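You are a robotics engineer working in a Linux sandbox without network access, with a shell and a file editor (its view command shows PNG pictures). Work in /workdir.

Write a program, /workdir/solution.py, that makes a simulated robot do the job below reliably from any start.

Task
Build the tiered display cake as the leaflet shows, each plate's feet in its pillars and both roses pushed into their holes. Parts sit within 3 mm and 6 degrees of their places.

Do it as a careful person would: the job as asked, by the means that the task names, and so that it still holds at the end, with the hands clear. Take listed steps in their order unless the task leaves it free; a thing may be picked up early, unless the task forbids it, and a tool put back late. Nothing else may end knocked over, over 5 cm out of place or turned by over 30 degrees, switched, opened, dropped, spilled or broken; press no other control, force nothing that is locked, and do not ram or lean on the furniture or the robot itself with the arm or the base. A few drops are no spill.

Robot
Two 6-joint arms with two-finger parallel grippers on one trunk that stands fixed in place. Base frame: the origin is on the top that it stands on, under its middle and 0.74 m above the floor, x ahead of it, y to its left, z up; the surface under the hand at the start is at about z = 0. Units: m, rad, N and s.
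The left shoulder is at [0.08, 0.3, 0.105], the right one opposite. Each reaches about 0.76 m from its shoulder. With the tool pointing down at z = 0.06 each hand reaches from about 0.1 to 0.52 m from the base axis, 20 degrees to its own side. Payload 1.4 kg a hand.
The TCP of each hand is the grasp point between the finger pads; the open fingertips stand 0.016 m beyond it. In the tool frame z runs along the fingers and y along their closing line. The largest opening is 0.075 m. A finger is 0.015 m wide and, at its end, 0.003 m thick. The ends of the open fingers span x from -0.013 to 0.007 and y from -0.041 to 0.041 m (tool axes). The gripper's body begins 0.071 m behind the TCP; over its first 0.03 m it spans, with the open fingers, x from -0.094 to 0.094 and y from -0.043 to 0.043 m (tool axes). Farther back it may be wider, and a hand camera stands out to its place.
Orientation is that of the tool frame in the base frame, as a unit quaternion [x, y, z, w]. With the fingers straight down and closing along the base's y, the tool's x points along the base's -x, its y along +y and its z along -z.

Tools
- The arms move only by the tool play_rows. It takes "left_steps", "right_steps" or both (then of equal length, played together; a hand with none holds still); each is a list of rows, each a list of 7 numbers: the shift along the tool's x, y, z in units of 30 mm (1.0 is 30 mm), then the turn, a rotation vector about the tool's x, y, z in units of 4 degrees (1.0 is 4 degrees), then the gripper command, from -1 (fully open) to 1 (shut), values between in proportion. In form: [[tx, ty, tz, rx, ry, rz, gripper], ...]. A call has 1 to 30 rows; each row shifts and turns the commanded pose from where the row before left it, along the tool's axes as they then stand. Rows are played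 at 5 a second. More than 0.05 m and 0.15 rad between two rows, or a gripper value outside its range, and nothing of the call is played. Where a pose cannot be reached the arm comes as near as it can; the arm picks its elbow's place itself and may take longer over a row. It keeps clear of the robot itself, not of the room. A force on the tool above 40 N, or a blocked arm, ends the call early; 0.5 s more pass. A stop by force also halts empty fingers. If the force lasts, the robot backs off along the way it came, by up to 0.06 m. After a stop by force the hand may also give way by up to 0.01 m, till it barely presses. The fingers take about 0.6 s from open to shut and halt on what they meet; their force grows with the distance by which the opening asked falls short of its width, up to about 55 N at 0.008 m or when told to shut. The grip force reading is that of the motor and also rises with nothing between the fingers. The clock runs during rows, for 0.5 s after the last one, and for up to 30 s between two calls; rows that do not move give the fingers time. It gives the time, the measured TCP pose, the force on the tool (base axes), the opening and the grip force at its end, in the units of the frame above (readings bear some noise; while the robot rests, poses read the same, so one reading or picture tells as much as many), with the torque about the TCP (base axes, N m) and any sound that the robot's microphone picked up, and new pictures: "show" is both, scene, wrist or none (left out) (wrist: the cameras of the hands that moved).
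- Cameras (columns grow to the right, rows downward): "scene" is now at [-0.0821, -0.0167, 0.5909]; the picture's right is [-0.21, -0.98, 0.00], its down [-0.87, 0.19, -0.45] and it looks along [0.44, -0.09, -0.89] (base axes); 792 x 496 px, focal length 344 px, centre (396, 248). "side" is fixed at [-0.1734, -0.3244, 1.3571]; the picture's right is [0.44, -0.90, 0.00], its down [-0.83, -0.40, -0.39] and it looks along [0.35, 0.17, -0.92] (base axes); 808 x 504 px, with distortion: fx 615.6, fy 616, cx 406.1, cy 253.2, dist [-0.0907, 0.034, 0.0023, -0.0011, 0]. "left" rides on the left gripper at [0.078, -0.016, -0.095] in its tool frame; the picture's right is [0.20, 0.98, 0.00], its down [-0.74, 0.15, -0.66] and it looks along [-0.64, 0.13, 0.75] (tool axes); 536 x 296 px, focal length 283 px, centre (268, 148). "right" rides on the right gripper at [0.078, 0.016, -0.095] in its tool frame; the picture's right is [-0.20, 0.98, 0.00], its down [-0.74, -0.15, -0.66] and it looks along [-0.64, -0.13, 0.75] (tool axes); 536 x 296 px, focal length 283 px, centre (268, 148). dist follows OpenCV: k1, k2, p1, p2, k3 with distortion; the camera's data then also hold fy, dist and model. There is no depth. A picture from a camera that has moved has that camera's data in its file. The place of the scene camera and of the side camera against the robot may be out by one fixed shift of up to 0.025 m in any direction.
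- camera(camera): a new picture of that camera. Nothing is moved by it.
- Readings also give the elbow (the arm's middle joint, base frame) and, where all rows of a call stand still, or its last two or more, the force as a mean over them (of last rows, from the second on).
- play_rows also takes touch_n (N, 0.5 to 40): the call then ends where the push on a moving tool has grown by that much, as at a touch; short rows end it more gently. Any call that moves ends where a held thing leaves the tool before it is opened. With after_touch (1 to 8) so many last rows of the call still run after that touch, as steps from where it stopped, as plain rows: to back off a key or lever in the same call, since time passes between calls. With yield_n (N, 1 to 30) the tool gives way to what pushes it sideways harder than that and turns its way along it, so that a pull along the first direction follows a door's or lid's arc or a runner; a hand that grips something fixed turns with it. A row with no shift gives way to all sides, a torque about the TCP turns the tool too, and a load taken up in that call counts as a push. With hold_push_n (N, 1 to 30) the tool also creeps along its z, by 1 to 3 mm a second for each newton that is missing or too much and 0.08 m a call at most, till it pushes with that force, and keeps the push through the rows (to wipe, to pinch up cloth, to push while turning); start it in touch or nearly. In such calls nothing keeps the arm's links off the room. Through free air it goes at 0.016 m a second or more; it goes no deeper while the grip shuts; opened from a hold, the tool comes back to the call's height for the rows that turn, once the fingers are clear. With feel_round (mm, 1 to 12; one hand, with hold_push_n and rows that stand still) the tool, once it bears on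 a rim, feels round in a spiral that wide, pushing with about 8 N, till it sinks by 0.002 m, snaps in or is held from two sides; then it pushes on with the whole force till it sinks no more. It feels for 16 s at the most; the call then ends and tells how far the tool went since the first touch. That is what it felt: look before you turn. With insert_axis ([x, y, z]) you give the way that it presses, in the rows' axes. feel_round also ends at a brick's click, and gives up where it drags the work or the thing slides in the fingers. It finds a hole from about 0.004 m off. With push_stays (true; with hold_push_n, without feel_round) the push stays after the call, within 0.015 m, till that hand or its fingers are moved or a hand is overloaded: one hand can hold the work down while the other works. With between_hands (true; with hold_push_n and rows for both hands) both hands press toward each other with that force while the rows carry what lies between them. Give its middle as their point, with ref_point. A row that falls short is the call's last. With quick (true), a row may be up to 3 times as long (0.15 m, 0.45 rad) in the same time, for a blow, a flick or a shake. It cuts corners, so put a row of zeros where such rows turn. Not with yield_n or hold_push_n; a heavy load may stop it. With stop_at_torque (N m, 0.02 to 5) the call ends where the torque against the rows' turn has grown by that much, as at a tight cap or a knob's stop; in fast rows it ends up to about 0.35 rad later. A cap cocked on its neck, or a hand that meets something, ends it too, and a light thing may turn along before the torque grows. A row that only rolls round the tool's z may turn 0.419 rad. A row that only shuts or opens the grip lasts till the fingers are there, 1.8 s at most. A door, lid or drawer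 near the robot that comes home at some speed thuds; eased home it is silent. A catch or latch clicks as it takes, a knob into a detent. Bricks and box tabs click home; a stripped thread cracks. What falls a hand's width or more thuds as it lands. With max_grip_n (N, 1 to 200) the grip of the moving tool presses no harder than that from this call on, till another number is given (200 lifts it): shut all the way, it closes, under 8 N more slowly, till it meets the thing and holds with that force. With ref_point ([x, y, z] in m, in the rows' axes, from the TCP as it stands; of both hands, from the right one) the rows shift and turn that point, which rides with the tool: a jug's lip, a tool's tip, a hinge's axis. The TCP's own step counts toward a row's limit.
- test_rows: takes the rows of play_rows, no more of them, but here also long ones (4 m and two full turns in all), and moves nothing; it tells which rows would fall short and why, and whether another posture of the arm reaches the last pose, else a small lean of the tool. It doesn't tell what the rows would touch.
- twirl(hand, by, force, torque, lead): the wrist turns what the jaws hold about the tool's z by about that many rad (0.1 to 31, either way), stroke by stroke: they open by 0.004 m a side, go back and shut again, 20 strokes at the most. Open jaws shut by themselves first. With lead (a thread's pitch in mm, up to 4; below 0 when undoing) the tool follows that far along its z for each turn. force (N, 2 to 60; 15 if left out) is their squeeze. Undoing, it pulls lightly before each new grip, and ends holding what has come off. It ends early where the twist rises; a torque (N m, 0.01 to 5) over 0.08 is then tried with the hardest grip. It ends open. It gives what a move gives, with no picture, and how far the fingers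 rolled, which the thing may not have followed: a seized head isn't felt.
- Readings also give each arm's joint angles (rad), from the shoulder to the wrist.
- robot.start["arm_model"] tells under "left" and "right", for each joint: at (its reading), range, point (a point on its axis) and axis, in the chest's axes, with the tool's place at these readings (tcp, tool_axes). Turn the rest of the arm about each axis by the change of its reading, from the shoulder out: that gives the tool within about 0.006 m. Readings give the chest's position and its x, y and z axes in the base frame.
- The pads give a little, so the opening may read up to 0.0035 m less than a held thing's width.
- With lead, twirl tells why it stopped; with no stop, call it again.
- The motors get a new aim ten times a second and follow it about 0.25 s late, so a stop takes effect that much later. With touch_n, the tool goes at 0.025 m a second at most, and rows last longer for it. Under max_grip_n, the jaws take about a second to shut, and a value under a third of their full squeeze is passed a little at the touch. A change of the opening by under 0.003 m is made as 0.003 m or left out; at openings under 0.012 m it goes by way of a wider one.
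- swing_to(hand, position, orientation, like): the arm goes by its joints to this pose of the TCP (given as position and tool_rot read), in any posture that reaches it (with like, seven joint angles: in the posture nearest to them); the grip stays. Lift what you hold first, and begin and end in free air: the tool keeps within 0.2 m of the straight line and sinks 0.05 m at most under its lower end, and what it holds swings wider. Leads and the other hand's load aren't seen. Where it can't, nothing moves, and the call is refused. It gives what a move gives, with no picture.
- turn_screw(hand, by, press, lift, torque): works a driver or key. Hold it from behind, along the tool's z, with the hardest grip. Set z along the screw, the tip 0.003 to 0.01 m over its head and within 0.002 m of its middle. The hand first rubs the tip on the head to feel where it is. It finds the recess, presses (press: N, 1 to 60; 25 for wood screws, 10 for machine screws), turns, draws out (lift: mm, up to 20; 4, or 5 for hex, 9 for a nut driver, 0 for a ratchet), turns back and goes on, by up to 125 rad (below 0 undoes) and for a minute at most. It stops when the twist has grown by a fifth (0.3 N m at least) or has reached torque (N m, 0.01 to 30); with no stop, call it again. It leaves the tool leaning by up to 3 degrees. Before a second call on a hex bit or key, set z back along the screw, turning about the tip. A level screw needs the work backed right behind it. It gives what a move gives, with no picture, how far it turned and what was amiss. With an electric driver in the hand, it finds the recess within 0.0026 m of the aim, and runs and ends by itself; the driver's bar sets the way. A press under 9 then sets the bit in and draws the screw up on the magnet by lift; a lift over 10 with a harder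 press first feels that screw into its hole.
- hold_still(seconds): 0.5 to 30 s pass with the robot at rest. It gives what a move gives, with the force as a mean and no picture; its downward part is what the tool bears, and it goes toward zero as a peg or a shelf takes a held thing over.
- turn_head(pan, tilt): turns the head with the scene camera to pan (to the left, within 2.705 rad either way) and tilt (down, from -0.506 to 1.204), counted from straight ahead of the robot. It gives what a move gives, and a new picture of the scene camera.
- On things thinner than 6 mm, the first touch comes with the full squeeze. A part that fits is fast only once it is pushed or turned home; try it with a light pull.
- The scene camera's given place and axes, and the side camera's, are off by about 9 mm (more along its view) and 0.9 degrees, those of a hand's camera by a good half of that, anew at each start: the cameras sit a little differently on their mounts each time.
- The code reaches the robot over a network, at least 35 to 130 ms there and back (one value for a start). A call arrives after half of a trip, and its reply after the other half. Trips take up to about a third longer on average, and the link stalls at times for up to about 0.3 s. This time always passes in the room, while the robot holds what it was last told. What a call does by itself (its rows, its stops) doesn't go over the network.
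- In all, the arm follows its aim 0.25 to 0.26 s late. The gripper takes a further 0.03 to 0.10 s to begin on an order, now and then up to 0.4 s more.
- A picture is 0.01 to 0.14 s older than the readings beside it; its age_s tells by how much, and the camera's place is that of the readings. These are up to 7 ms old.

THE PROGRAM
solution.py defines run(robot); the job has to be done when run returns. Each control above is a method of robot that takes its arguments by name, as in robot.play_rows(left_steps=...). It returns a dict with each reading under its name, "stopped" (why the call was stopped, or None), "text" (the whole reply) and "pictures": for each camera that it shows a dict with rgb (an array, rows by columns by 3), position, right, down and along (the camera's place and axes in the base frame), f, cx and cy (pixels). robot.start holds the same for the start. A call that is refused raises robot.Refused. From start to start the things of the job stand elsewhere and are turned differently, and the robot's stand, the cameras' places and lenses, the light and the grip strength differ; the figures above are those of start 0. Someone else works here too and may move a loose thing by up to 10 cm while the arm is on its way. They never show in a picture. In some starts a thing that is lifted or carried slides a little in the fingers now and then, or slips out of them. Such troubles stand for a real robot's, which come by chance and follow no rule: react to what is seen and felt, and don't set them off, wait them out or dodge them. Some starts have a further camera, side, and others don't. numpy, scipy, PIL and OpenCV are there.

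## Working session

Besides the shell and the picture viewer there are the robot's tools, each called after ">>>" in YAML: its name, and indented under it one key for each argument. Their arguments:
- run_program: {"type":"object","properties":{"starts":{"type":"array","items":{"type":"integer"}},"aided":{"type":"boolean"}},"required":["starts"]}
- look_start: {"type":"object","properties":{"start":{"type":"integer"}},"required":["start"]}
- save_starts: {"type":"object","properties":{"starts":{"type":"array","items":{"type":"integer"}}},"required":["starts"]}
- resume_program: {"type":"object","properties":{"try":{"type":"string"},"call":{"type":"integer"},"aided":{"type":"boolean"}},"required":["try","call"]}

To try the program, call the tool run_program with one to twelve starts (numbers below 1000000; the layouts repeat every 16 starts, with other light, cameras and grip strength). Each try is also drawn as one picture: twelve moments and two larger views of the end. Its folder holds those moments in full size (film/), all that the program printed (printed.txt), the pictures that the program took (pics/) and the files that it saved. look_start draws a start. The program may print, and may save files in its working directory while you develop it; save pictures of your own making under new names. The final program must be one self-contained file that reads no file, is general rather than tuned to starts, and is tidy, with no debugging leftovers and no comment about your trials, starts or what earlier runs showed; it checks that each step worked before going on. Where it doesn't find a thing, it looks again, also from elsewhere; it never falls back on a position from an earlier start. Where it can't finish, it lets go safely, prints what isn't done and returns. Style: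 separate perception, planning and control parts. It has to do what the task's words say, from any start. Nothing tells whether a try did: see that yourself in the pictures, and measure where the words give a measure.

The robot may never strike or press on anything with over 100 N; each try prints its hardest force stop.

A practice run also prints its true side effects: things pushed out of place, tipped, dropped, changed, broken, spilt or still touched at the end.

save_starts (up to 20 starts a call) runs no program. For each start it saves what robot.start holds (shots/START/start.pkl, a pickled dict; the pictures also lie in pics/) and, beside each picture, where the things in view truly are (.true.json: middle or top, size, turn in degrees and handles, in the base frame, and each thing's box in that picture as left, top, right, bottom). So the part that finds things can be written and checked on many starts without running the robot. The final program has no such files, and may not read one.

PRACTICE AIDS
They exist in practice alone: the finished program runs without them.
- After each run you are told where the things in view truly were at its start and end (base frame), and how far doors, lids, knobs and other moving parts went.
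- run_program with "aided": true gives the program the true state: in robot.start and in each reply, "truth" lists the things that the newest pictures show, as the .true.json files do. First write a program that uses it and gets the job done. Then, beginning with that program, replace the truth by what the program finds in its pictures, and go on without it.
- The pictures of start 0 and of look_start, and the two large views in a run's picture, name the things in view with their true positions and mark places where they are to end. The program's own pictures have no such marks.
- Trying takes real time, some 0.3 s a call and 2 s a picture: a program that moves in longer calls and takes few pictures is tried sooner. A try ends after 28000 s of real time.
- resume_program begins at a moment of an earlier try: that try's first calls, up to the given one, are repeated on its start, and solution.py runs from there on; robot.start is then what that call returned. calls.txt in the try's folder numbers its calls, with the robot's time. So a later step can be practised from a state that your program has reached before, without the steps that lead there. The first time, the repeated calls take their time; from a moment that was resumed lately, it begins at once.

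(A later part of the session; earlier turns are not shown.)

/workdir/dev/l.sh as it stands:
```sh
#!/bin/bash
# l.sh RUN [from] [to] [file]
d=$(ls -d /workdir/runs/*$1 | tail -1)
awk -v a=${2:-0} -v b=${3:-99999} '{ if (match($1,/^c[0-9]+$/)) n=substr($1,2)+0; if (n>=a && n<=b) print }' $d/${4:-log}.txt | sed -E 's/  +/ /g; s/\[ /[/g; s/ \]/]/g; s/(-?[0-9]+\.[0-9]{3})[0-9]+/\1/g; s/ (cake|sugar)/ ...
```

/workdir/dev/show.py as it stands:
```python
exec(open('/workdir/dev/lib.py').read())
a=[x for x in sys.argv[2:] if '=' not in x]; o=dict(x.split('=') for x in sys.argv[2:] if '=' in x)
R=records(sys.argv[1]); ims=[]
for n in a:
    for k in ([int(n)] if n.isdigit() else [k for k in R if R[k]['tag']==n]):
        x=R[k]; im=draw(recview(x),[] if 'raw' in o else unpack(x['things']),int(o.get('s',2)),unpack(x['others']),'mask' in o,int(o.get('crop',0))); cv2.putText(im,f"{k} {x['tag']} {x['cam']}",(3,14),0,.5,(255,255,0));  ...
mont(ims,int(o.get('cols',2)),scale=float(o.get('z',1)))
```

```bash
cd /workdir && W=170 dev/l.sh 024_start1 | grep -v -E " (anchor|cal|closing|gripped|lowered|pressed|stock) " | head -150
```

```text
c3 overview < [.319 -.139 .047] tilt .4 az -122 s .85> [< [.604 .121 .131] tilt 30.0 az -0 s .94> < [.323 .147 .010] tilt .0 az -45 s .81>] 
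c52 tier < [.292 -.399 .062] tilt .0 az -179 s .65> #21
c52 tier < [.457 -.403 .059] tilt .0 az 102 s .75> #22
c64 calibrated [< [.313 -.148 .032] tilt .0 az 0 s .85> < [.293 -.398 .062] tilt .0 az 0 s .65> < [.458 -.402 .059] tilt .0 az 0 s .75>] 
c66 overview < [.319 -.139 .048] tilt .4 az -90 s .82> [< [.590 .116 .132] tilt 30.0 az 1 s .93> < [.312 .136 .010] tilt .0 az -42 s .79>] 
c67 checkpoint 0 pink rose 
c71 located <pink rose [.178 .070 .019] tilt .1 az -11 s .73> <pink rose [.179 .070 .020] tilt .1 az -11 s .34> TRUE pink rose [.146, .051, .013] tilt 53 yaw -115.0 #31 #
c71 SETBACK two pictures of it do not agree 
c77 located <pink rose [.148 .050 .013] tilt 53.9 az -150 s .80> <pink rose [.148 .050 .012] tilt 53.3 az -146 s .71> TRUE pink rose [.146, .051, .013] tilt 53 yaw -115.0
c77 pick left 4.4 .049 [-.174 .063 -.982] [-.866 . -.5 .010 -. .015] 
c81 hover <pink rose [.149 .051 .011] tilt 53.7 az -146 s .59> .469 TRUE pink rose [.146, .051, .013] tilt 53 yaw -115.0 #37
c89 held <pink rose [.151 .051 .053] tilt 53.7 az -144 s .43> [.537 .786 2.304 1.294 .132 1.528] TRUE pink rose [.147, .05, .052] tilt 53 yaw -121.0 #38
c89 onward left 2.94 False [-.539 -.678 -.498] [.317 -.144 .079] 
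c97 held <pink rose [.310 -.150 .105] tilt .5 az -25 s .54> [-1.773 -1.887 .017 .306 .130 .002] TRUE pink rose [.307, -.152, .105] tilt 1 yaw -104.0 #39 #40 #41
c107 held <pink rose [.314 -.149 .090] tilt .3 az 153 s .53> [-.243 -.097 .277 .027 .044 -.000] TRUE pink rose [.311, -.151, .091] tilt 0 yaw -105.0 #42 #43
c107 aimed [-1.207 .345 -4.197 .136 .264 -.] 
c117 check <pink rose [.313 -.148 .069] tilt 1.4 az -131 s .61> [.865 .081 1.394] TRUE pink rose [.31, -.15, .07] tilt 0 yaw -105.0 #44 #45
c117 checkpoint 1 tall pillar 
c124 located <tall pillar [.199 .371 .025] tilt 1.5 az -8 s .56> <tall pillar [.200 .373 .031] tilt .6 az 124 s .60> TRUE tall pillar [.198, .373, .032] tilt 0 yaw -22.0 
c124 pick right .52 .038 [-.058 .859 -.508] [-.866 . -.5 .039 . .029] 
c130 hover <tall pillar [.203 .372 .032] tilt 1.3 az 111 s .57> .639 TRUE tall pillar [.198, .373, .032] tilt 0 yaw -22.0 #49
c136 held <tall pillar [.197 .354 .061] tilt 2.6 az -95 s .51> [-.555 .194 .025 3.421 .214 .021] TRUE tall pillar [.192, .356, .06] tilt 0 yaw -22.0 #50
c136 onward right 0 False [.833 .062 -.549] [.347 -.186 .113] 
c142 held <tall pillar [.352 -.186 .117] tilt 1.5 az 5 s .57> [1.343 .06 -.111 -.128 1.604 -.000] TRUE tall pillar [.349, -.188, .117] tilt 2 yaw -111.0 #51 #52
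c147 held <tall pillar [.350 -.185 .098] tilt .5 az -14 s .63> [-.079 .052 .145 .521 .264 -.004] TRUE tall pillar [.348, -.186, .098] tilt 1 yaw -111.0 #53 #54
c147 aimed [-.088 -.141 1.437 -.115 -.464 -.] 
c156 check <tall pillar [.350 -.184 .083] tilt .8 az -8 s .67> [.924 .619 .785] TRUE tall pillar [.347, -.187, .083] tilt 0 yaw -110.0 #55 #56
c156 checkpoint 2 tall pillar 
c163 located <tall pillar [.100 .072 .028] tilt .8 az 61 s .65> <tall pillar [.099 .071 .031] tilt .2 az -111 s .62> TRUE tall pillar [.095, .071, .032] tilt 0 yaw -99.0 
c163 pick right .065 .038 [.068 .339 -.938] [-.342 . -.939 .015 . .049] 
c168 hover <tall pillar [.101 .071 .032] tilt .6 az 88 s .66> .746 TRUE tall pillar [.095, .071, .032] tilt 0 yaw -99.0 #60
c178 held <tall pillar [.098 .064 .069] tilt 1.3 az 46 s .64> [-.439 .659 .020 -.990 .777 -.001] TRUE tall pillar [.093, .063, .069] tilt 1 yaw -99.0 #61
c178 onward right 0 False [.078 .354 -.931] [.349 -.116 .114] 
c185 held <tall pillar [.349 -.112 .117] tilt 1.0 az -144 s .62> [-1.092 .605 -.048 .463 -.575 .002] TRUE tall pillar [.346, -.114, .118] tilt 2 yaw -99.0 #62 #63
c190 held <tall pillar [.350 -.112 .098] tilt .4 az 20 s .59> [.396 -.586 -.297 -.165 .276 -.000] TRUE tall pillar [.347, -.115, .099] tilt 1 yaw -99.0 #64 #65
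c190 aimed [-.408 1.002 .638 .145 -.391 -.] 
c196 check <tall pillar [.350 -.110 .082] tilt .3 az -19 s .68> [1.227 .335 .324] TRUE tall pillar [.347, -.113, .083] tilt 0 yaw -99.0 #66 #67
c196 checkpoint 3 tall pillar 
c203 located <tall pillar [.159 -.013 .027] tilt 1.3 az -72 s .62> <tall pillar [.159 -.012 .031] tilt .2 az 62 s .67> TRUE tall pillar [.156, -.013, .032] tilt 0 yaw -5.
c203 pick right .058 .038 [.160 .297 -.941] [-.342 -. -.939 .015 -. .049] 
c207 hover <tall pillar [.161 -.012 .032] tilt .8 az 77 s .68> .742 TRUE tall pillar [.156, -.013, .032] tilt 0 yaw -5.0 #71
c220 held <tall pillar [.157 -.019 .072] tilt .7 az 73 s .75> [-.162 -.092 .263 -.640 .168 .001] TRUE tall pillar [.152, -.019, .072] tilt 1 yaw -5.0 #72
c220 onward right 0 False [.164 .315 -.934] [.276 -.188 .116] 
c225 held <tall pillar [.275 -.186 .116] tilt .8 az -125 s .67> [-.279 .113 -.226 .583 -.548 -.004] TRUE tall pillar [.272, -.187, .117] tilt 1 yaw -5.0 #73 #74
c235 held <tall pillar [.275 -.185 .099] tilt .5 az 67 s .64> [-.207 .078 -.235 -.329 .192 .001] TRUE tall pillar [.272, -.187, .1] tilt 1 yaw -5.0 #75 #76
c235 aimed [1.276 .052 -.052 .500 -.207 -.] 
c241 check <tall pillar [.277 -.186 .082] tilt .8 az 38 s .69> [.363 -.249 .777] TRUE tall pillar [.274, -.187, .083] tilt 0 yaw -4.0 #77 #78
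c241 checkpoint 4 tall pillar 
c247 located <tall pillar [.315 -.005 .027] tilt 1.1 az 10 s .63> <tall pillar [.315 -.004 .030] tilt 1.0 az 18 s .67> TRUE tall pillar [.311, -.006, .032] tilt 0 yaw -81
c247 pick left .054 .038 [.309 .100 -.945] [-.342 . -.939 .015 . .049] 
c252 hover <tall pillar [.314 -.004 .029] tilt 1.6 az 26 s .69> .746 TRUE tall pillar [.311, -.006, .032] tilt 0 yaw -81.0 #82
c266 held <tall pillar [.31 -.004 .072] tilt 2.1 az 57 s .70> [.033 -.646 1.194 -1.282 .068 .027] TRUE tall pillar [.306, -.005, .073] tilt 1 yaw -81.0 #83
c266 onward left 0 False [.068 -.343 -.936] [.275 -.110 .114] 
c277 held <tall pillar [.274 -.111 .119] tilt 1.0 az 112 s .59> [-.407 .635 1.162 -.871 -.448 -.010] TRUE tall pillar [.272, -.112, .12] tilt 2 yaw 179.0 #84 #85
c281 held <tall pillar [.276 -.111 .098] tilt .7 az -72 s .57> [-.162 .360 -.501 .478 .279 .007] TRUE tall pillar [.273, -.113, .098] tilt 1 yaw 178.0 #86 #87
c281 aimed [.417 -.817 1.492 -.621 -.206 .] 
c287 check <tall pillar [.276 -.112 .082] tilt .9 az -60 s .63> [.175 .006 .921] TRUE tall pillar [.274, -.113, .083] tilt 0 yaw 178.0 #88 #89
c287 checkpoint 5 middle tier 
c291 tier located < [.293 -.397 .062] tilt .1 az -5 s .80> TRUE middle tier [.29, -.4, .063] tilt 0 yaw -90.0 #90
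c291 pick left 5.6 .02 [-.067 -.996 -.052] [-. .998 -.052 .074 -.002 .000] 
c293 SETBACK the left arm has no clear way 
c295 tier located < [.293 -.397 .062] tilt .1 az -126 s .77> TRUE middle tier [.29, -.4, .063] tilt 0 yaw -90.0 #92
c295 pick right 7.32 .02 [.975 .214 -.051] [-. .998 -.052 .074 -.002 .000] 
c299 hover < [.293 -.397 .062] tilt .2 az -141 s .73> .753 TRUE middle tier [.29, -.4, .063] tilt 0 yaw -90.0 #94
c307 onward left 4.2 True [.495 -.868 -.] [.387 .173 .139] 
c317 held < [.329 .121 .156] tilt 2.5 az 107 s .65> [-2.926 .853 -.664 -2.415 -1.061 .462] TRUE middle tier [.328, .12, .158] tilt 2 yaw -1.0 #95 #96
c323 held < [.332 .120 .156] tilt 3.3 az 91 s .50> [3.167 -.902 -.145 -.896 .665 -.044] TRUE middle tier [.328, .12, .158] tilt 2 yaw -1.0 #97 #98
c325 SETBACK a straight move of the left arm leaves its reach 
c326 onward left 4.3 True [.829 -.558 -.] [.398 .270 .161] 
c334 held < [.370 .198 .18] tilt .8 az -139 s .68> [-3.558 -.024 .200 .660 -.766 .284] TRUE middle tier [.37, .197, .181] tilt 1 yaw -14.0 #99 #100
c340 held < [.373 .198 .179] tilt 1.0 az 143 s .45> [2.608 -.815 -.166 -1.116 -.172 -.016] TRUE middle tier [.37, .197, .181] tilt 1 yaw -14.0 #101 #102
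c353 onward left 0 False [-.334 -.942 .001] [.389 -.155 .115] 
c363 held < [.312 -.148 .170] tilt .4 az 110 s .65> [-.812 .830 -.524 -.278 -.634 -.616] TRUE middle tier [.309, -.15, .17] tilt 0 yaw -90.0 #103 #104
c368 held < [.313 -.148 .146] tilt .4 az 41 s .66> [.256 .726 .081 -.180 .230 1.461] TRUE middle tier [.31, -.151, .146] tilt 0 yaw -90.0 #105
c368 aimed [-.082 -.120 -.721 .245 -.292 -1.427] 
c376 held < [.314 -.148 .147] tilt .3 az 73 s .63> [.46 .989 -.240 -.062 .045 -.668] TRUE middle tier [.311, -.15, .146] tilt 0 yaw -91.0 #106
c376 aimed [-.827 -.582 -1.481 .316 -.096 .578] 
c382 check < [.314 -.148 .134] tilt .6 az 63 s .75> [.510 .406 .587] TRUE middle tier [.31, -.15, .135] tilt 0 yaw -91.0 #107
c382 checkpoint 6 short pillar 
c388 located <short pillar [.309 .344 .009] tilt 91.6 az 26 s .81> <short pillar [.310 .344 .009] tilt 91.5 az 25 s .71> TRUE short pillar [.309, .344, .009] tilt 91 yaw 
c388 pick left .111 .034 [-.180 -.085 -.979] [-.984 -. -.173 .034 . .014] 
c394 hover <short pillar [.311 .344 .009] tilt 92.1 az 25 s .75> .806 TRUE short pillar [.309, .344, .009] tilt 91 yaw 115.0 #111
c405 held <short pillar [.313 .345 .048] tilt 92.1 az 26 s .66> [-.002 -.599 -.423 -.238 .589 1.059] TRUE short pillar [.312, .345, .048] tilt 90 yaw 115.0 #112
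c405 onward left 0 False [-.335 -.927 -.164] [.338 -.163 .198] 
c406 !! play_rows stopped in row 6 (left hand): the held thing left the tool; the commanded pose is now the measured one [] 
c407 SETBACK the left arm's move ended early: stopped in row 6 (left hand): the held thing left the tool; the commanded pose is now the measured one 
c416 located <short pillar [.492 -.196 .007] tilt 92.9 az 159 s .78> <short pillar [.492 -.195 .009] tilt 91.9 az 158 s .74> TRUE short pillar [.489, -.197, .009] tilt 91
c416 pick right 6.9 .069 [.095 .149 -.984] [-. 1. -. . -.013 .008] 
c423 hover <short pillar [.492 -.195 .010] tilt 91.6 az 158 s .75> .763 TRUE short pillar [.489, -.197, .009] tilt 91 yaw -112.0 #117
c429 held <short pillar [.492 -.197 .049] tilt 91.8 az 158 s .75> [.156 1.049 -1.063 .017 .015 -.421] TRUE short pillar [.488, -.199, .048] tilt 91 yaw -111.0 #118
c429 onward left 4.5 True [.569 -.643 -.512] [.394 .165 .115] 
c436 held <short pillar [.395 .157 .109] tilt 53.1 az 29 s .64> [-1.100 -1.115 .311 .615 .033 -.774] TRUE short pillar [.392, .157, .109] tilt 52 yaw -164.0 #119 #120
c440 held <short pillar [.396 .157 .108] tilt 53.0 az 29 s .66> [1.245 .490 -1.099 .090 -.097 -.055] TRUE short pillar [.392, .157, .109] tilt 52 yaw -164.0 #121 #122
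c454 held <short pillar [.392 .158 .109] tilt 50.8 az 32 s .48> [-3.627 1.215 .364 -.049 -2.573 1.721] TRUE short pillar [.392, .156, .109] tilt 52 yaw -164.0 #123
c454 onward left 0 False [-.485 -.845 -.221] [.337 -.167 .181] 
c465 held <short pillar [.333 -.173 .210] tilt 1.6 az -134 s .46> [-.912 -1.456 .908 1.214 -1.336 -.026] TRUE short pillar [.33, -.175, .211] tilt 2 yaw 110.0 #124 #125
c475 held <short pillar [.335 -.170 .19] tilt 1.7 az -17 s .49> [-.655 -.142 -.981 .637 1.56 -.003] TRUE short pillar [.332, -.173, .19] tilt 1 yaw 113.0 #126 #127
c475 aimed [.830 -.208 2.508 -.504 -1.645 .] 
c482 check <short pillar [.336 -.171 .175] tilt .7 az -5 s .56> [1.103 .149 .680] TRUE short pillar [.333, -.172, .176] tilt 0 yaw 113.0 #128 #129
c482 checkpoint 7 short pillar 
c489 located <short pillar [.427 .038 .008] tilt 92.4 az 142 s .78> <short pillar [.427 .039 .008] tilt 92.2 az 142 s .77> TRUE short pillar [.424, .037, .009] tilt 91 ya
c489 pick left .88 .034 [.420 -.328 -.845] [.866 . -.5 -.030 . .026] 
c494 hover <short pillar [.428 .038 .008] tilt 92.7 az 142 s .69> .588 TRUE short pillar [.424, .037, .009] tilt 91 yaw -128.0 #133
c498 !! play_rows stopped in row 8 (left hand): the held thing left the tool; the commanded pose is now the measured one [] 
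c499 SETBACK the left arm's move ended early: stopped in row 8 (left hand): the held thing left the tool; the commanded pose is now the measured one 
c509 located <short pillar [.420 .043 .008] tilt 93.1 az 152 s .75> <short pillar [.420 .043 .008] tilt 93.6 az 151 s .76> TRUE short pillar [.417, .042, .009] tilt 92 ya
c509 pick left 1.29 .034 [.486 -.264 -.832] [.866 . -.5 -.030 . .026] 
c514 hover <short pillar [.420 .042 .008] tilt 93.6 az 151 s .67> .544 TRUE short pillar [.417, .042, .009] tilt 92 yaw -119.0 #138
c529 held <short pillar [.411 .053 .025] tilt 66.4 az 157 s .75> [3.402 2.916 -18.488 13.401 22.567 5.13] TRUE short pillar [.404, .052, .037] tilt 90 yaw -118.0 #139
c529 onward right 5.51 True [.338 .927 -.159] [.191 .046 .118] 
c534 held <short pillar [.194 .054 .116] tilt 9.8 az 101 s .49> [1.553 -.310 1.670 .170 -1.290 .274] TRUE short pillar [.196, .063, .121] tilt 19 yaw -6.0 #140 #141
c541 held <short pillar [.200 .061 .120] tilt 17.6 az -149 s .70> [8.403 11.542 4.505 18.380 -13.266 3.798] TRUE short pillar [.196, .063, .121] tilt 19 yaw -6.0 #142 #14
c541 onward left .080 False [-.399 -.738 -.542] [.339 -.118 .200] 
c550 held <short pillar [.334 -.125 .210] tilt 1.0 az -169 s .72> [-.726 2.091 .199 .298 -.756 .007] TRUE short pillar [.332, -.127, .21] tilt 1 yaw -7.0 #144 #145
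c556 held <short pillar [.334 -.127 .192] tilt .0 az 75 s .70> [.092 -.134 .000 .001 -.036 .000] TRUE short pillar [.332, -.129, .192] tilt 0 yaw -7.0 #146 #147
c556 aimed [.449 .505 .516 .035 -.009 .] 
c562 check <short pillar [.336 -.127 .175] tilt .7 az 37 s .59> [1.317 .278 .713] TRUE short pillar [.333, -.129, .176] tilt 0 yaw -7.0 #148 #149
c562 checkpoint 8 short pillar 
c567 located <short pillar [.443 .222 .010] tilt 90.9 az -3 s .81> <short pillar [.443 .222 .009] tilt 92.4 az -3 s .72> TRUE short pillar [.441, .221, .009] tilt 92 yaw 
c567 pick left .094 .034 [.132 -.005 -.991] [-.984 . .173 .034 . .002] 
c574 hover <short pillar [.442 .222 .009] tilt 92.9 az -3 s .72> .742 TRUE short pillar [.441, .221, .009] tilt 92 yaw 91.0 #153
c581 held <short pillar [.442 .224 .048] tilt 91.3 az -4 s .66> [.207 1.088 .085 -.125 -1.603 -1.608] TRUE short pillar [.44, .223, .048] tilt 92 yaw 91.0 #154
c581 onward left 0 False [.765 -.627 .142] [.286 -.167 .195] 
c589 follow < [.463 -.091 .032] tilt .0 az -131 s .22> 
c589 SETBACK the middle tier is not seen where it was 
c590 onward left 0 False [.765 -.627 .142] [.286 -.167 .195] 
c597 held <short pillar [.292 -.171 .211] tilt .3 az -95 s .55> [.073 -.670 1.478 .22 .171 -.004] TRUE short pillar [.289, -.173, .211] tilt 1 yaw -18.0 #155 #156
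c603 held <short pillar [.291 -.169 .193] tilt 1.8 az 62 s .53> [-.200 .978 .225 -1.219 .666 .003] TRUE short pillar [.289, -.172, .193] tilt 1 yaw -18.0 #157 #158
c603 aimed [.502 -.329 -.817 1.625 -.880 -.] 
c610 check <short pillar [.291 -.171 .176] tilt 1.0 az 34 s .61> [.274 1.022 .987] TRUE short pillar [.289, -.173, .176] tilt 0 yaw -18.0 #159 #160
c610 checkpoint 9 short pillar 
c617 located <short pillar [.425 .206 .008] tilt 93.2 az 155 s .65> <short pillar [.425 .206 .008] tilt 92.9 az 155 s .71> TRUE short pillar [.424, .206, .009] tilt 92 ya
c617 pick left .972 .034 [.490 -.232 -.839] [.866 -. -.5 -.030 . .026] 
c621 hover <short pillar [.426 .206 .008] tilt 93.3 az 155 s .65> .558 TRUE short pillar [.424, .206, .009] tilt 92 yaw -115.0 #164
c634 held <short pillar [.412 .209 .029] tilt 73.5 az 155 s .63> [3.011 -.244 -12.862 7.867 15.999 .898] TRUE short pillar [.407, .209, .039] tilt 90 yaw -116.0 #165
c634 onward left 4.15 False [-.312 -.589 -.744] [.295 -.120 .207] 
c644 held <short pillar [.287 -.129 .213] tilt 6.9 az 42 s .49> [-4.679 -3.517 1.442 -4.564 5.150 -.197] TRUE short pillar [.291, -.123, .217] tilt 16 yaw -51.0 #166 #167
c644 onward right 5.75 True [.338 .927 -.159] [.191 .046 .118] 
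c648 held <short pillar [.197 .054 .112] tilt 10.0 az 100 s .47> [1.994 -.835 -1.505 -.114 -.875 .150] TRUE short pillar [.199, .064, .118] tilt 17 yaw -50.0 #168 #169
c653 held <short pillar [.203 .062 .117] tilt 15.6 az -149 s .68> [8.603 11.856 5.091 17.687 -11.632 3.095] TRUE short pillar [.199, .064, .118] tilt 17 yaw -50.0 #170 #1
c653 onward left .384 False [.838 .019 -.544] [.282 -.128 .202] 
c659 held <short pillar [.303 -.129 .201] tilt 20.2 az 176 s .84> [16.005 -2.818 -6.924 -1.503 -20.365 -.591] TRUE short pillar [.288, -.129, .209] tilt 1 yaw 68.0 #172 #
c659 onward right 4.59 True [.332 .902 -.273] [.348 .133 .136] 
c666 held <short pillar [.354 .149 .138] tilt 24.7 az -164 s .60> [3.454 12.799 7.418 16.453 -6.606 6.990] TRUE short pillar [.351, .148, .139] tilt 25 yaw -37.0 #174 #17
c666 onward left .639 False [.824 .011 -.565] [.282 -.128 .205] 
c675 held <short pillar [.302 -.129 .202] tilt 19.4 az 174 s .83> [15.516 -3.463 -6.353 -2.259 -19.334 -.509] TRUE short pillar [.287, -.129, .211] tilt 1 yaw 68.0 #176 #
c675 onward right 4.59 True [-.367 .881 -.298] [.354 .133 .136] 
c680 held <short pillar [.354 .150 .141] tilt 25.7 az -163 s .62> [3.182 13.248 10.644 16.857 -7.191 7.189] TRUE short pillar [.351, .15, .142] tilt 26 yaw -38.0 #178 #17
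c680 onward left .441 False [.826 .007 -.563] [.282 -.128 .205] 
c692 held <short pillar [.300 -.129 .205] tilt 19.6 az 174 s .84> [14.187 -2.920 -4.148 -2.155 -19.445 -.345] TRUE short pillar [.287, -.129, .211] tilt 0 yaw 68.0 #180 #
```

View /workdir/runs/024_start1/film.png

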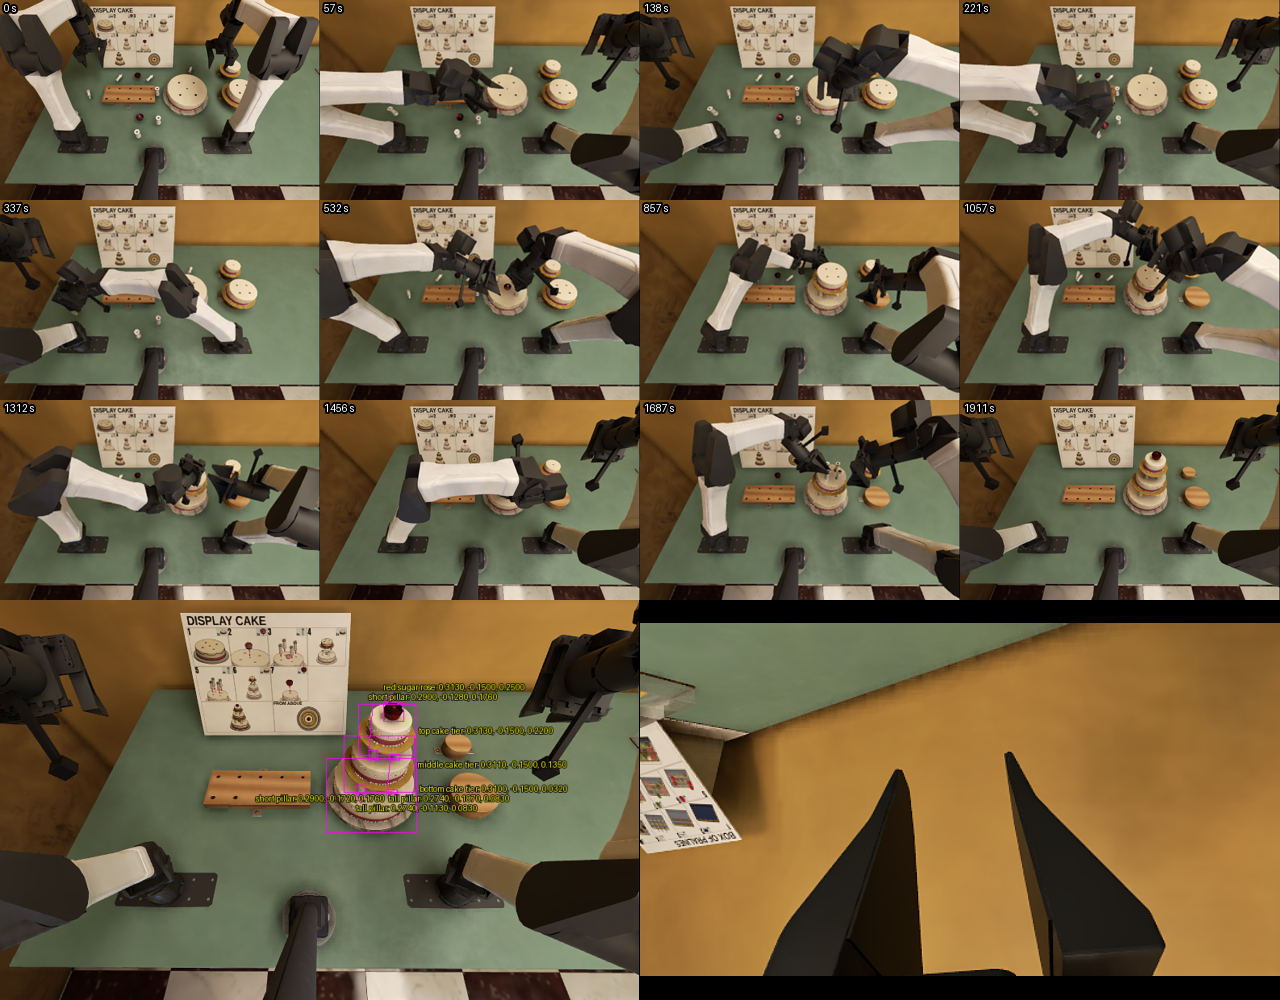

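```bash
cd /workdir && W=170 dev/l.sh 024_start1 692 | grep -v -E " (anchor|cal|closing|gripped|stock) " | head -70; python3 dev/show.py 024_start1 139 140 141 172 173 165 s=1 cols=2
```

```text
c692 held <short pillar [.300 -.129 .205] tilt 19.6 az 174 s .84> [14.187 -2.920 -4.148 -2.155 -19.445 -.345] TRUE short pillar [.287, -.129, .211] tilt 0 yaw 68.0 #180 #
c692 onward right 4.59 True [-.208 .942 -.262] [.353 .133 .135] 
c698 held <short pillar [.354 .149 .137] tilt 24.4 az -162 s .60> [3.553 12.701 7.403 17.065 -6.649 6.888] TRUE short pillar [.351, .149, .138] tilt 25 yaw -37.0 #182 #18
c698 SETBACK there is no way to its seat 
c698 onward left .458 False [.826 .007 -.562] [.282 -.128 .205] 
c709 held <short pillar [.302 -.129 .204] tilt 19.5 az 172 s .84> [16.256 -3.239 -5.821 -2.635 -19.666 -.428] TRUE short pillar [.288, -.129, .212] tilt 2 yaw 68.0 #184 #
c709 onward right 4.59 True [.172 .928 -.328] [.35 .132 .136] 
c715 held <short pillar [.354 .149 .139] tilt 24.3 az -167 s .60> [3.487 12.415 9.151 15.073 -6.677 6.485] TRUE short pillar [.351, .149, .141] tilt 25 yaw -38.0 #186 #18
c715 onward left .773 False [-.396 -.700 -.593] [.295 -.118 .206] 
c724 held <short pillar [.289 -.125 .212] tilt .7 az -157 s .73> [-1.585 1.530 1.352 .229 -.352 -.000] TRUE short pillar [.287, -.127, .212] tilt 1 yaw -53.0 #188 #189
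c729 held <short pillar [.290 -.128 .190] tilt 2.8 az 39 s .61> [-2.063 -1.306 -.398 -1.875 1.935 .008] TRUE short pillar [.288, -.129, .19] tilt 0 yaw -53.0 #190 #191
c729 aimed [2.411 1.873 2.19 1.719 -2.149 -.] 
c737 held <short pillar [.291 -.127 .193] tilt 1.7 az 54 s .62> [-.051 -.214 .348 -1.386 .968 -.010] TRUE short pillar [.29, -.128, .194] tilt 3 yaw -53.0 #192 #193
c737 aimed [.621 .871 -1.329 1.368 -.978 .] 
c738 lowered .012 [-1.474 1.476 -11.973 1.896 -.204 .508] 
c739 pressed 2 .012 [-2.226 1.333 -11.874 .867 -.436 .172] 
c740 pressed 4 .011 [-2.486 1.163 -10.988 .603 -.292 .286] 
c741 pressed 6 .010 [-2.680 .997 -10.004 .482 -.066 .121] 
c741 SETBACK it does not go into its seat 
c742 onward left .651 False [-.369 -.667 -.646] [.296 -.120 .205] 
c748 held <short pillar [.292 -.126 .211] tilt 3.7 az -133 s .72> [1.871 1.587 -.016 3.118 -2.748 .017] TRUE short pillar [.29, -.128, .212] tilt 4 yaw -52.0 #194 #195
c753 held <short pillar [.290 -.127 .193] tilt .2 az 133 s .69> [-.335 -.059 .137 .014 -.235 -.000] TRUE short pillar [.288, -.129, .193] tilt 0 yaw -52.0 #196 #197
c753 aimed [.545 .105 -.712 .147 .137 -.] 
c754 lowered .000 [.181 .293 -.279 .012 .06 -.049] 
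c759 check <short pillar [.291 -.128 .175] tilt 3.8 az 65 s .69> [2.294 .094 3.766] TRUE short pillar [.289, -.129, .176] tilt 0 yaw -52.0 #198 #199
c759 checkpoint 10 top tier 
c761 tier located < [.459 -.402 .059] tilt .0 az 131 s .76> TRUE top tier [.455, -.405, .06] tilt 0 yaw -90.0 #200
c761 pick right 2.22 .02 [.807 .587 -.052] [-. .998 -.052 .051 -.002 .000] 
c769 hover < [.459 -.402 .060] tilt .4 az 161 s .73> .665 TRUE top tier [.455, -.405, .06] tilt 0 yaw -90.0 #202
c776 onward right .372 False [.805 .590 -.047] [.342 -.189 .206] 
c787 held < [.314 -.148 .258] tilt 2.3 az 40 s .55> [.160 .368 3.187 -1.657 1.968 -.051] TRUE top tier [.311, -.15, .258] tilt 2 yaw -90.0 #203 #204
c791 held < [.313 -.149 .231] tilt .2 az -124 s .40> [.456 -.25 -.214 .294 .088 -.344] TRUE top tier [.31, -.15, .231] tilt 0 yaw -90.0 #205
c791 aimed [-.168 .614 -1.063 -.188 .124 .649] 
c792 lowered .000 [-1.303 -.484 -.604 -.213 .416 -.008] 
c797 check < [.315 -.148 .219] tilt .3 az -57 s .43> [1.750 .190 .308] TRUE top tier [.311, -.149, .22] tilt 0 yaw -90.0 #206
c797 checkpoint 11 red rose 
c799 SETBACK it is not where it was 
c806 located <red rose [.43 .104 .019] tilt .0 az -60 s .59> <red rose [.429 .104 .019] tilt .9 az 26 s .59> TRUE red rose [.427, .104, .019] tilt 0 yaw -140.0 #210 #211
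c806 pick right 3.7 .049 [.568 .273 -.776] [-.642 . -.766 .007 -. .018] 
c814 hover <red rose [.429 .103 .020] tilt 2.9 az 18 s .59> .582 TRUE red rose [.427, .104, .019] tilt 0 yaw -140.0 #212
c826 held <red rose [.416 .096 .051] tilt 1.4 az 71 s .58> [.212 .440 -.312 -.345 -1.020 .023] TRUE red rose [.416, .096, .05] tilt 2 yaw -140.0 #213
c826 onward right 2.83 False [.572 .284 -.769] [.309 -.151 .263] 
c835 held <red rose [.314 -.149 .285] tilt 3.7 az 141 s .64> [1.781 -.340 -.213 -2.254 -2.887 -.043] TRUE red rose [.312, -.15, .285] tilt 4 yaw -140.0 #214 #215 #216
c840 held <red rose [.314 -.149 .266] tilt 1.1 az 2 s .56> [.507 -.452 -.235 .115 1.011 .038] TRUE red rose [.312, -.15, .267] tilt 1 yaw -140.0 #217 #218
c840 aimed [-.371 .648 -.207 .033 -1.057 -.] 
c841 lowered .011 [-2.158 .567 -10.938 -1.192 1.895 .160] 
c842 pressed 4 .010 [-1.646 .596 -10.123 -.413 .585 -.075] 
c843 pressed 8 .008 [-1.552 1.050 -8.057 .079 -.205 .125] 
c844 pressed 12 .004 [-.709 1.514 -5.017 .276 -.623 -.216] 
c845 pressed 16 -.001 [-.060 2.245 1.662 .761 -1.380 -.067] 
c846 pressed 20 -.007 [-.810 2.847 7.048 1.101 -1.464 .094] 
c851 check <red rose [.313 -.148 .249] tilt 4.3 az -19 s .56> [.468 -.093 4.336] TRUE red rose [.313, -.15, .25] tilt 1 yaw -139.0 #219 #220
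c854 cpu 376 
```

View /tmp/z.png

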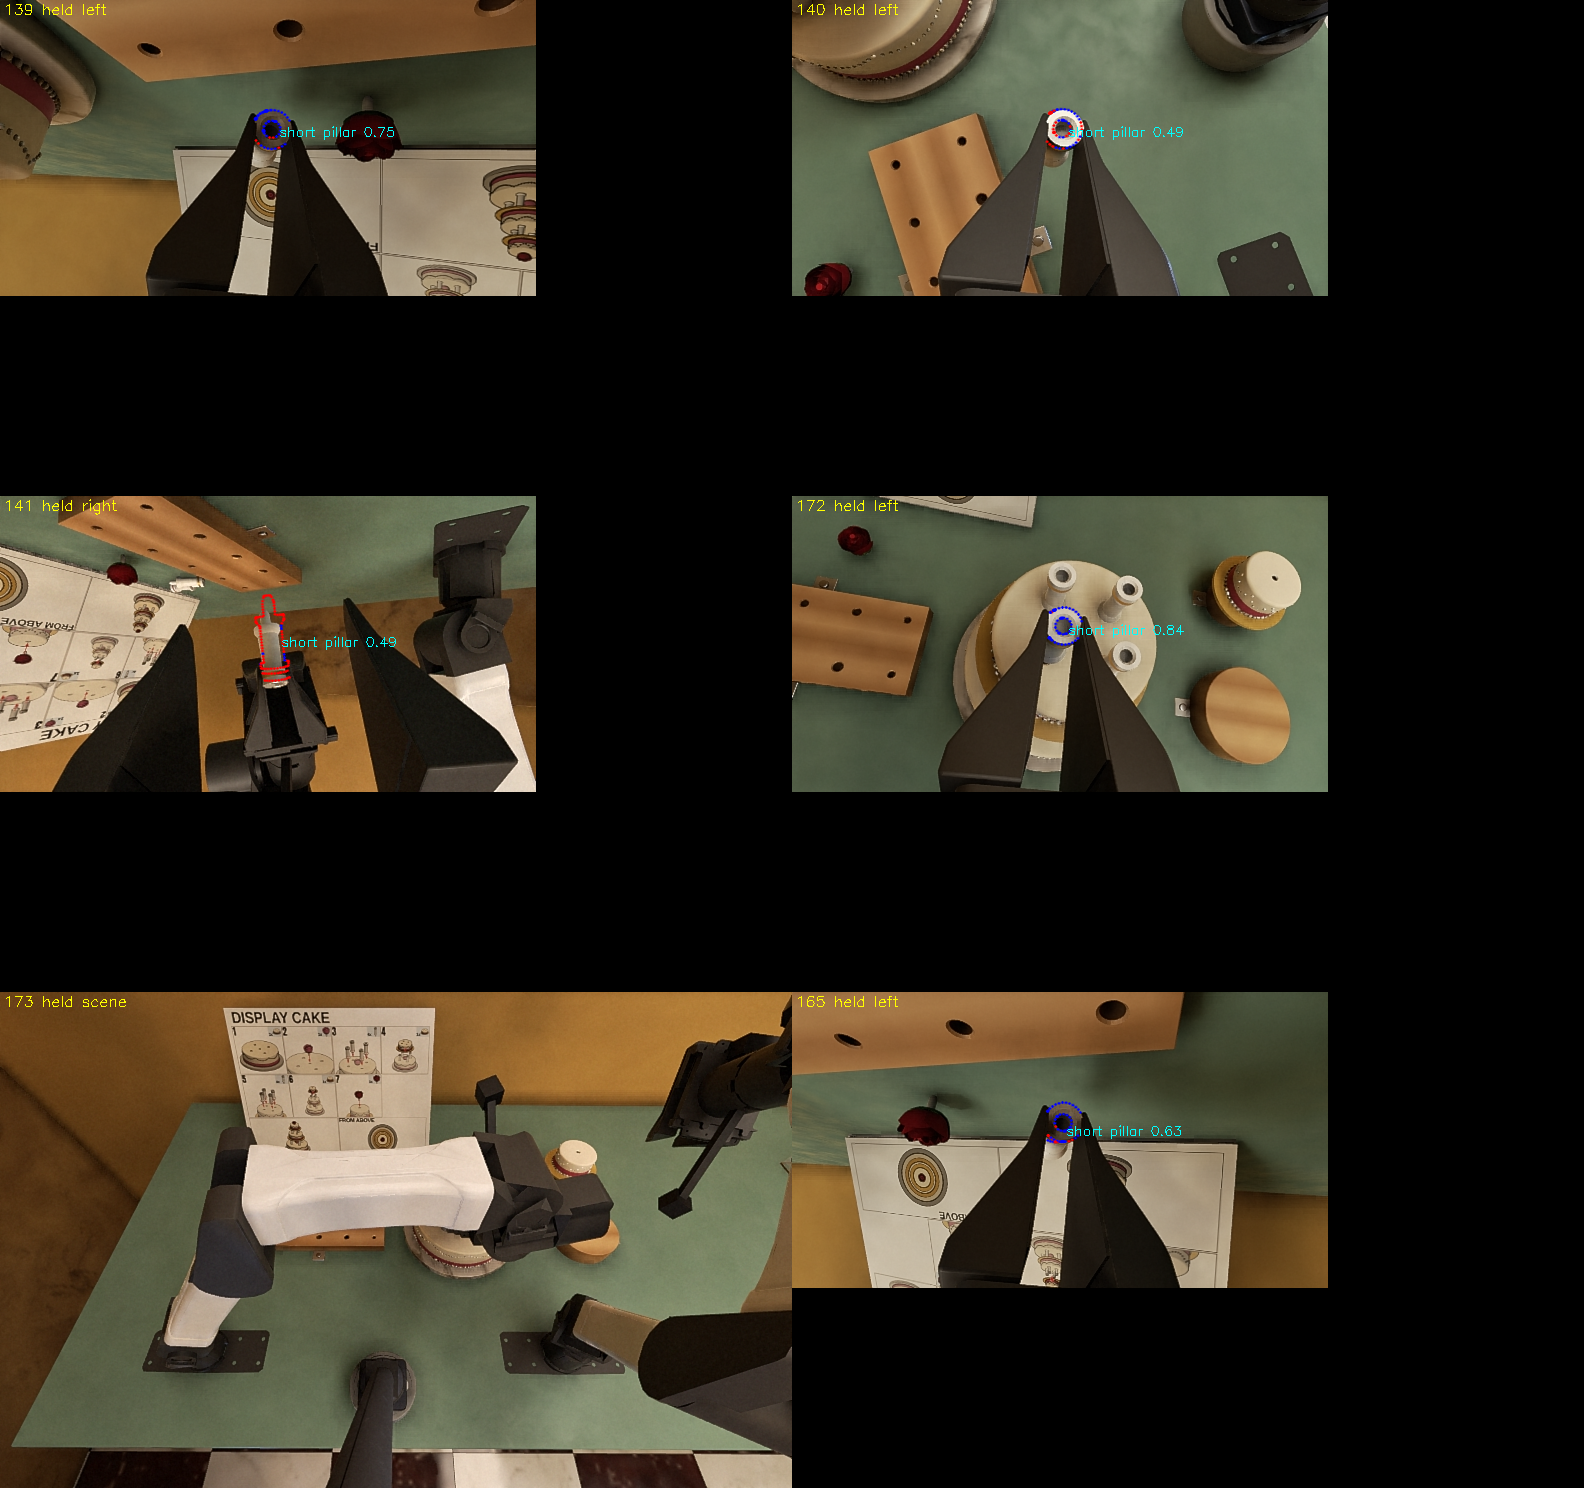

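```bash
cd /workdir && cat > dev/s.sh <<'E'
#!/bin/bash
# s.sh RUN [lines before]: setbacks with context
W=${W:-175} /workdir/dev/l.sh $1 | grep -v -E " (cal|closing|gripped) " | grep -B${2:-3} -E "SETBACK|Traceback|Error"
E
chmod +x dev/s.sh; dev/s.sh 024_start3 5; echo; dev/s.sh 024_start5 4 | head -90
```

```text
c682 anchor .639 [1.208 .875 -.674 -.537 -.229 -.] 
c682 anchor .214 [2.012 -2.111 -.725 .141 -.809 .000] 
c682 held < [.312 -.201 .254] tilt 3.1 az 38 s .55> [3.605 -3.840 .48 -1.835 2.463 -.973] TRUE top tier [.314, -.201, .254] tilt 3 yaw -90.0 #167 #168
c685 anchor .227 [1.899 -2.314 -.783 .220 -.774 -.000] 
c686 follow < [.049 -.648 .032] tilt .0 az 0 s .00> 
c686 SETBACK the middle tier is not seen where it was 

c67 stock [<pink rose [.202 .237 .019] tilt .0 az -105 s .77>] #30
c70 located <pink rose [.202 .237 .019] tilt .0 az -105 s .77> <pink rose [.202 .237 .019] tilt .0 az -106 s .36> TRUE pink rose [.169, .296, .019] tilt 180 yaw -147.0 #31 #32
c70 pick right 2.73 .049 [-.259 .588 -.765] [-.642 . -.766 .007 . .018] 
c81 hover <pink rose [.202 .237 .020] tilt .1 az -139 s .23> .107 TRUE pink rose [.169, .296, .019] tilt 180 yaw -147.0 #33
c81 SETBACK it is no longer where it was 
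c86 stock [<pink rose [.167 .285 .018] tilt .0 az -166 s .78>] #34
c91 located <pink rose [.167 .285 .018] tilt .0 az -166 s .78> <pink rose [.162 .293 .010] tilt 54.0 az -33 s .48> TRUE pink rose [.169, .296, .019] tilt 180 yaw -147.0 #35 #3
c91 pick left 5.77 .049 [-.223 -.168 -.960] [-.766 . -.642 .009 . .016] 
c97 hover <pink rose [.163 .291 .013] tilt 54.2 az -32 s .20> .033 TRUE pink rose [.169, .296, .019] tilt 180 yaw -147.0 #37
c97 SETBACK it is no longer where it was 
--
c411 anchor .49 [.417 -.428 -.292 .057 -.165 -.000] 
c411 anchor .296 [-1.057 2.107 -.015 .014 .081 .] 
c411 anchor .52 [.008 -.243 -.115 .073 -.031 .] 
c411 check < [.313 -.244 .138] tilt 4.5 az 98 s .40> [5.649 3.818 5.163] TRUE middle tier [.312, -.245, .138] tilt 5 yaw 3.0 #118 #119 #120
c411 SETBACK it does not sit in its place 
--
c630 anchor .756 [-.358 -1.135 .094 .222 -.009 -.004] 
c630 anchor .702 [-.980 -1.644 -.716 -.18 -.024 .054] 
c630 anchor .687 [-.759 -1.854 -.897 -.163 -.051 .053] 
c630 check <short pillar [.332 -.273 .173] tilt 9.7 az 59 s .16> [3.178 -2.243 9.744] TRUE short pillar [.331, -.272, .171] tilt 92 yaw 148.0 #177 #178 #179 #180
c630 SETBACK it does not sit in its place 
--
c645 hover <short pillar [.332 -.273 .170] tilt 94.5 az 57 s .71> .802 TRUE short pillar [.331, -.272, .171] tilt 92 yaw 148.0 #185
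c652 held <short pillar [.329 -.278 .185] tilt 80.0 az 70 s .49> [4.951 4.31 -23.494 11.873 -8.599 11.738] TRUE short pillar [.324, -.281, .206] tilt 91 yaw 153.0 #186
c652 onward left 4.07 True [-.255 -.808 -.531] [.359 .033 .086] 
c660 held <short pillar [.354 .011 .099] tilt 135.7 az 81 s .23> [-1.159 -1.434 .572 1.72 -.427 -.277] TRUE short pillar [.335, .013, .096] tilt 128 yaw -58.0 #187 #188
c660 SETBACK the pictures do not show how it lies in the hand 
c660 onward left 4.07 True [-.255 -.808 -.531] [.359 .033 .086] 
c666 held <short pillar [.355 .013 .096] tilt 136.9 az 80 s .24> [-.445 .734 -.661 .576 -.721 -.803] TRUE short pillar [.335, .013, .095] tilt 128 yaw -58.0 #189 #190
c666 SETBACK the pictures do not show how it lies in the hand 
--
c758 onward right 0 False [.760 .649 -.005] [.327 -.278 .178] 
c768 anchor .738 [.049 -1.456 -.901 .262 .193 -.] 
c768 anchor .632 [-.432 -.156 -.182 -.545 -.156 .245] 
c768 held <short pillar [.336 -.271 .212] tilt 5.7 az 136 s .24> [3.694 .205 2.846 -3.880 -4.235 -.031] TRUE short pillar [.334, -.271, .225] tilt 9 yaw -12.0 #210 #211
c768 SETBACK the pictures do not show how it lies in the hand 
c769 onward right 0 False [.760 .649 -.005] [.327 -.278 .178] 
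c775 anchor .752 [.003 -.910 -1.21 .269 .246 .] 
c775 anchor .437 [.072 -.133 -.608 -.206 .171 -.105] 
c775 held <short pillar [.333 -.273 .212] tilt 6.1 az 83 s .21> [1.159 -1.678 1.774 -6.022 .665 .156] TRUE short pillar [.333, -.272, .226] tilt 9 yaw -13.0 #212 #213
c775 SETBACK the pictures do not show how it lies in the hand 
c776 onward right 0 False [.760 .649 -.005] [.327 -.278 .178] 
c781 anchor .78 [.125 -1.326 -1.070 .232 .177 .] 
c781 anchor .47 [-.334 -.088 -.909 -.075 .286 -.151] 
c781 held <short pillar [.335 -.272 .213] tilt 4.7 az 122 s .21> [2.671 .187 1.640 -3.792 -2.255 .006] TRUE short pillar [.334, -.271, .227] tilt 9 yaw -12.0 #214 #215
c781 SETBACK the pictures do not show how it lies in the hand 
c782 onward right 0 False [.760 .649 -.005] [.327 -.278 .178] 
c787 anchor .739 [.280 -1.091 -.992 .269 .227 -.] 
c787 anchor .615 [-2.709 -1.602 -.699 -.428 .163 .061] 
c787 held <short pillar [.335 -.272 .213] tilt 6.0 az 125 s .20> [3.148 -.164 3.116 -4.744 -3.348 -.002] TRUE short pillar [.334, -.272, .225] tilt 9 yaw -13.0 #216 #217
c787 SETBACK the pictures do not show how it lies in the hand 
--
c845 check <short pillar [.333 -.272 .176] tilt 1.5 az 14 s .56> [.798 .593 1.515] TRUE short pillar [.333, -.273, .176] tilt 0 yaw -16.0 #227 #228
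c845 checkpoint 9 short pillar 
c847 stock [<short pillar [.245 -.023 .008] tilt 92.0 az -80 s .80>] #229
c849 located <short pillar [.245 -.023 .008] tilt 92.0 az -80 s .80> <short pillar [.245 -.023 .008] tilt 92.1 az -80 s .70> TRUE short pillar [.244, -.021, .009] tilt 91 yaw 
c849 SETBACK no hand can take it where it lies 
--
c944 anchor .356 [.152 -.409 -2.430 -.168 .310 -.018] 
c944 held < [.312 -.251 .256] tilt 3.1 az 22 s .50> [.459 -.877 1.635 -1.388 2.837 -1.082] TRUE top tier [.311, -.25, .257] tilt 3 yaw -90.0 #251 #252
c953 anchor .35 [.675 -.273 -2.146 -.228 .258 -.001] 
c954 follow < [.311 -.251 .032] tilt .0 az 163 s .50> 
c954 SETBACK the middle tier is not seen where it was 
```

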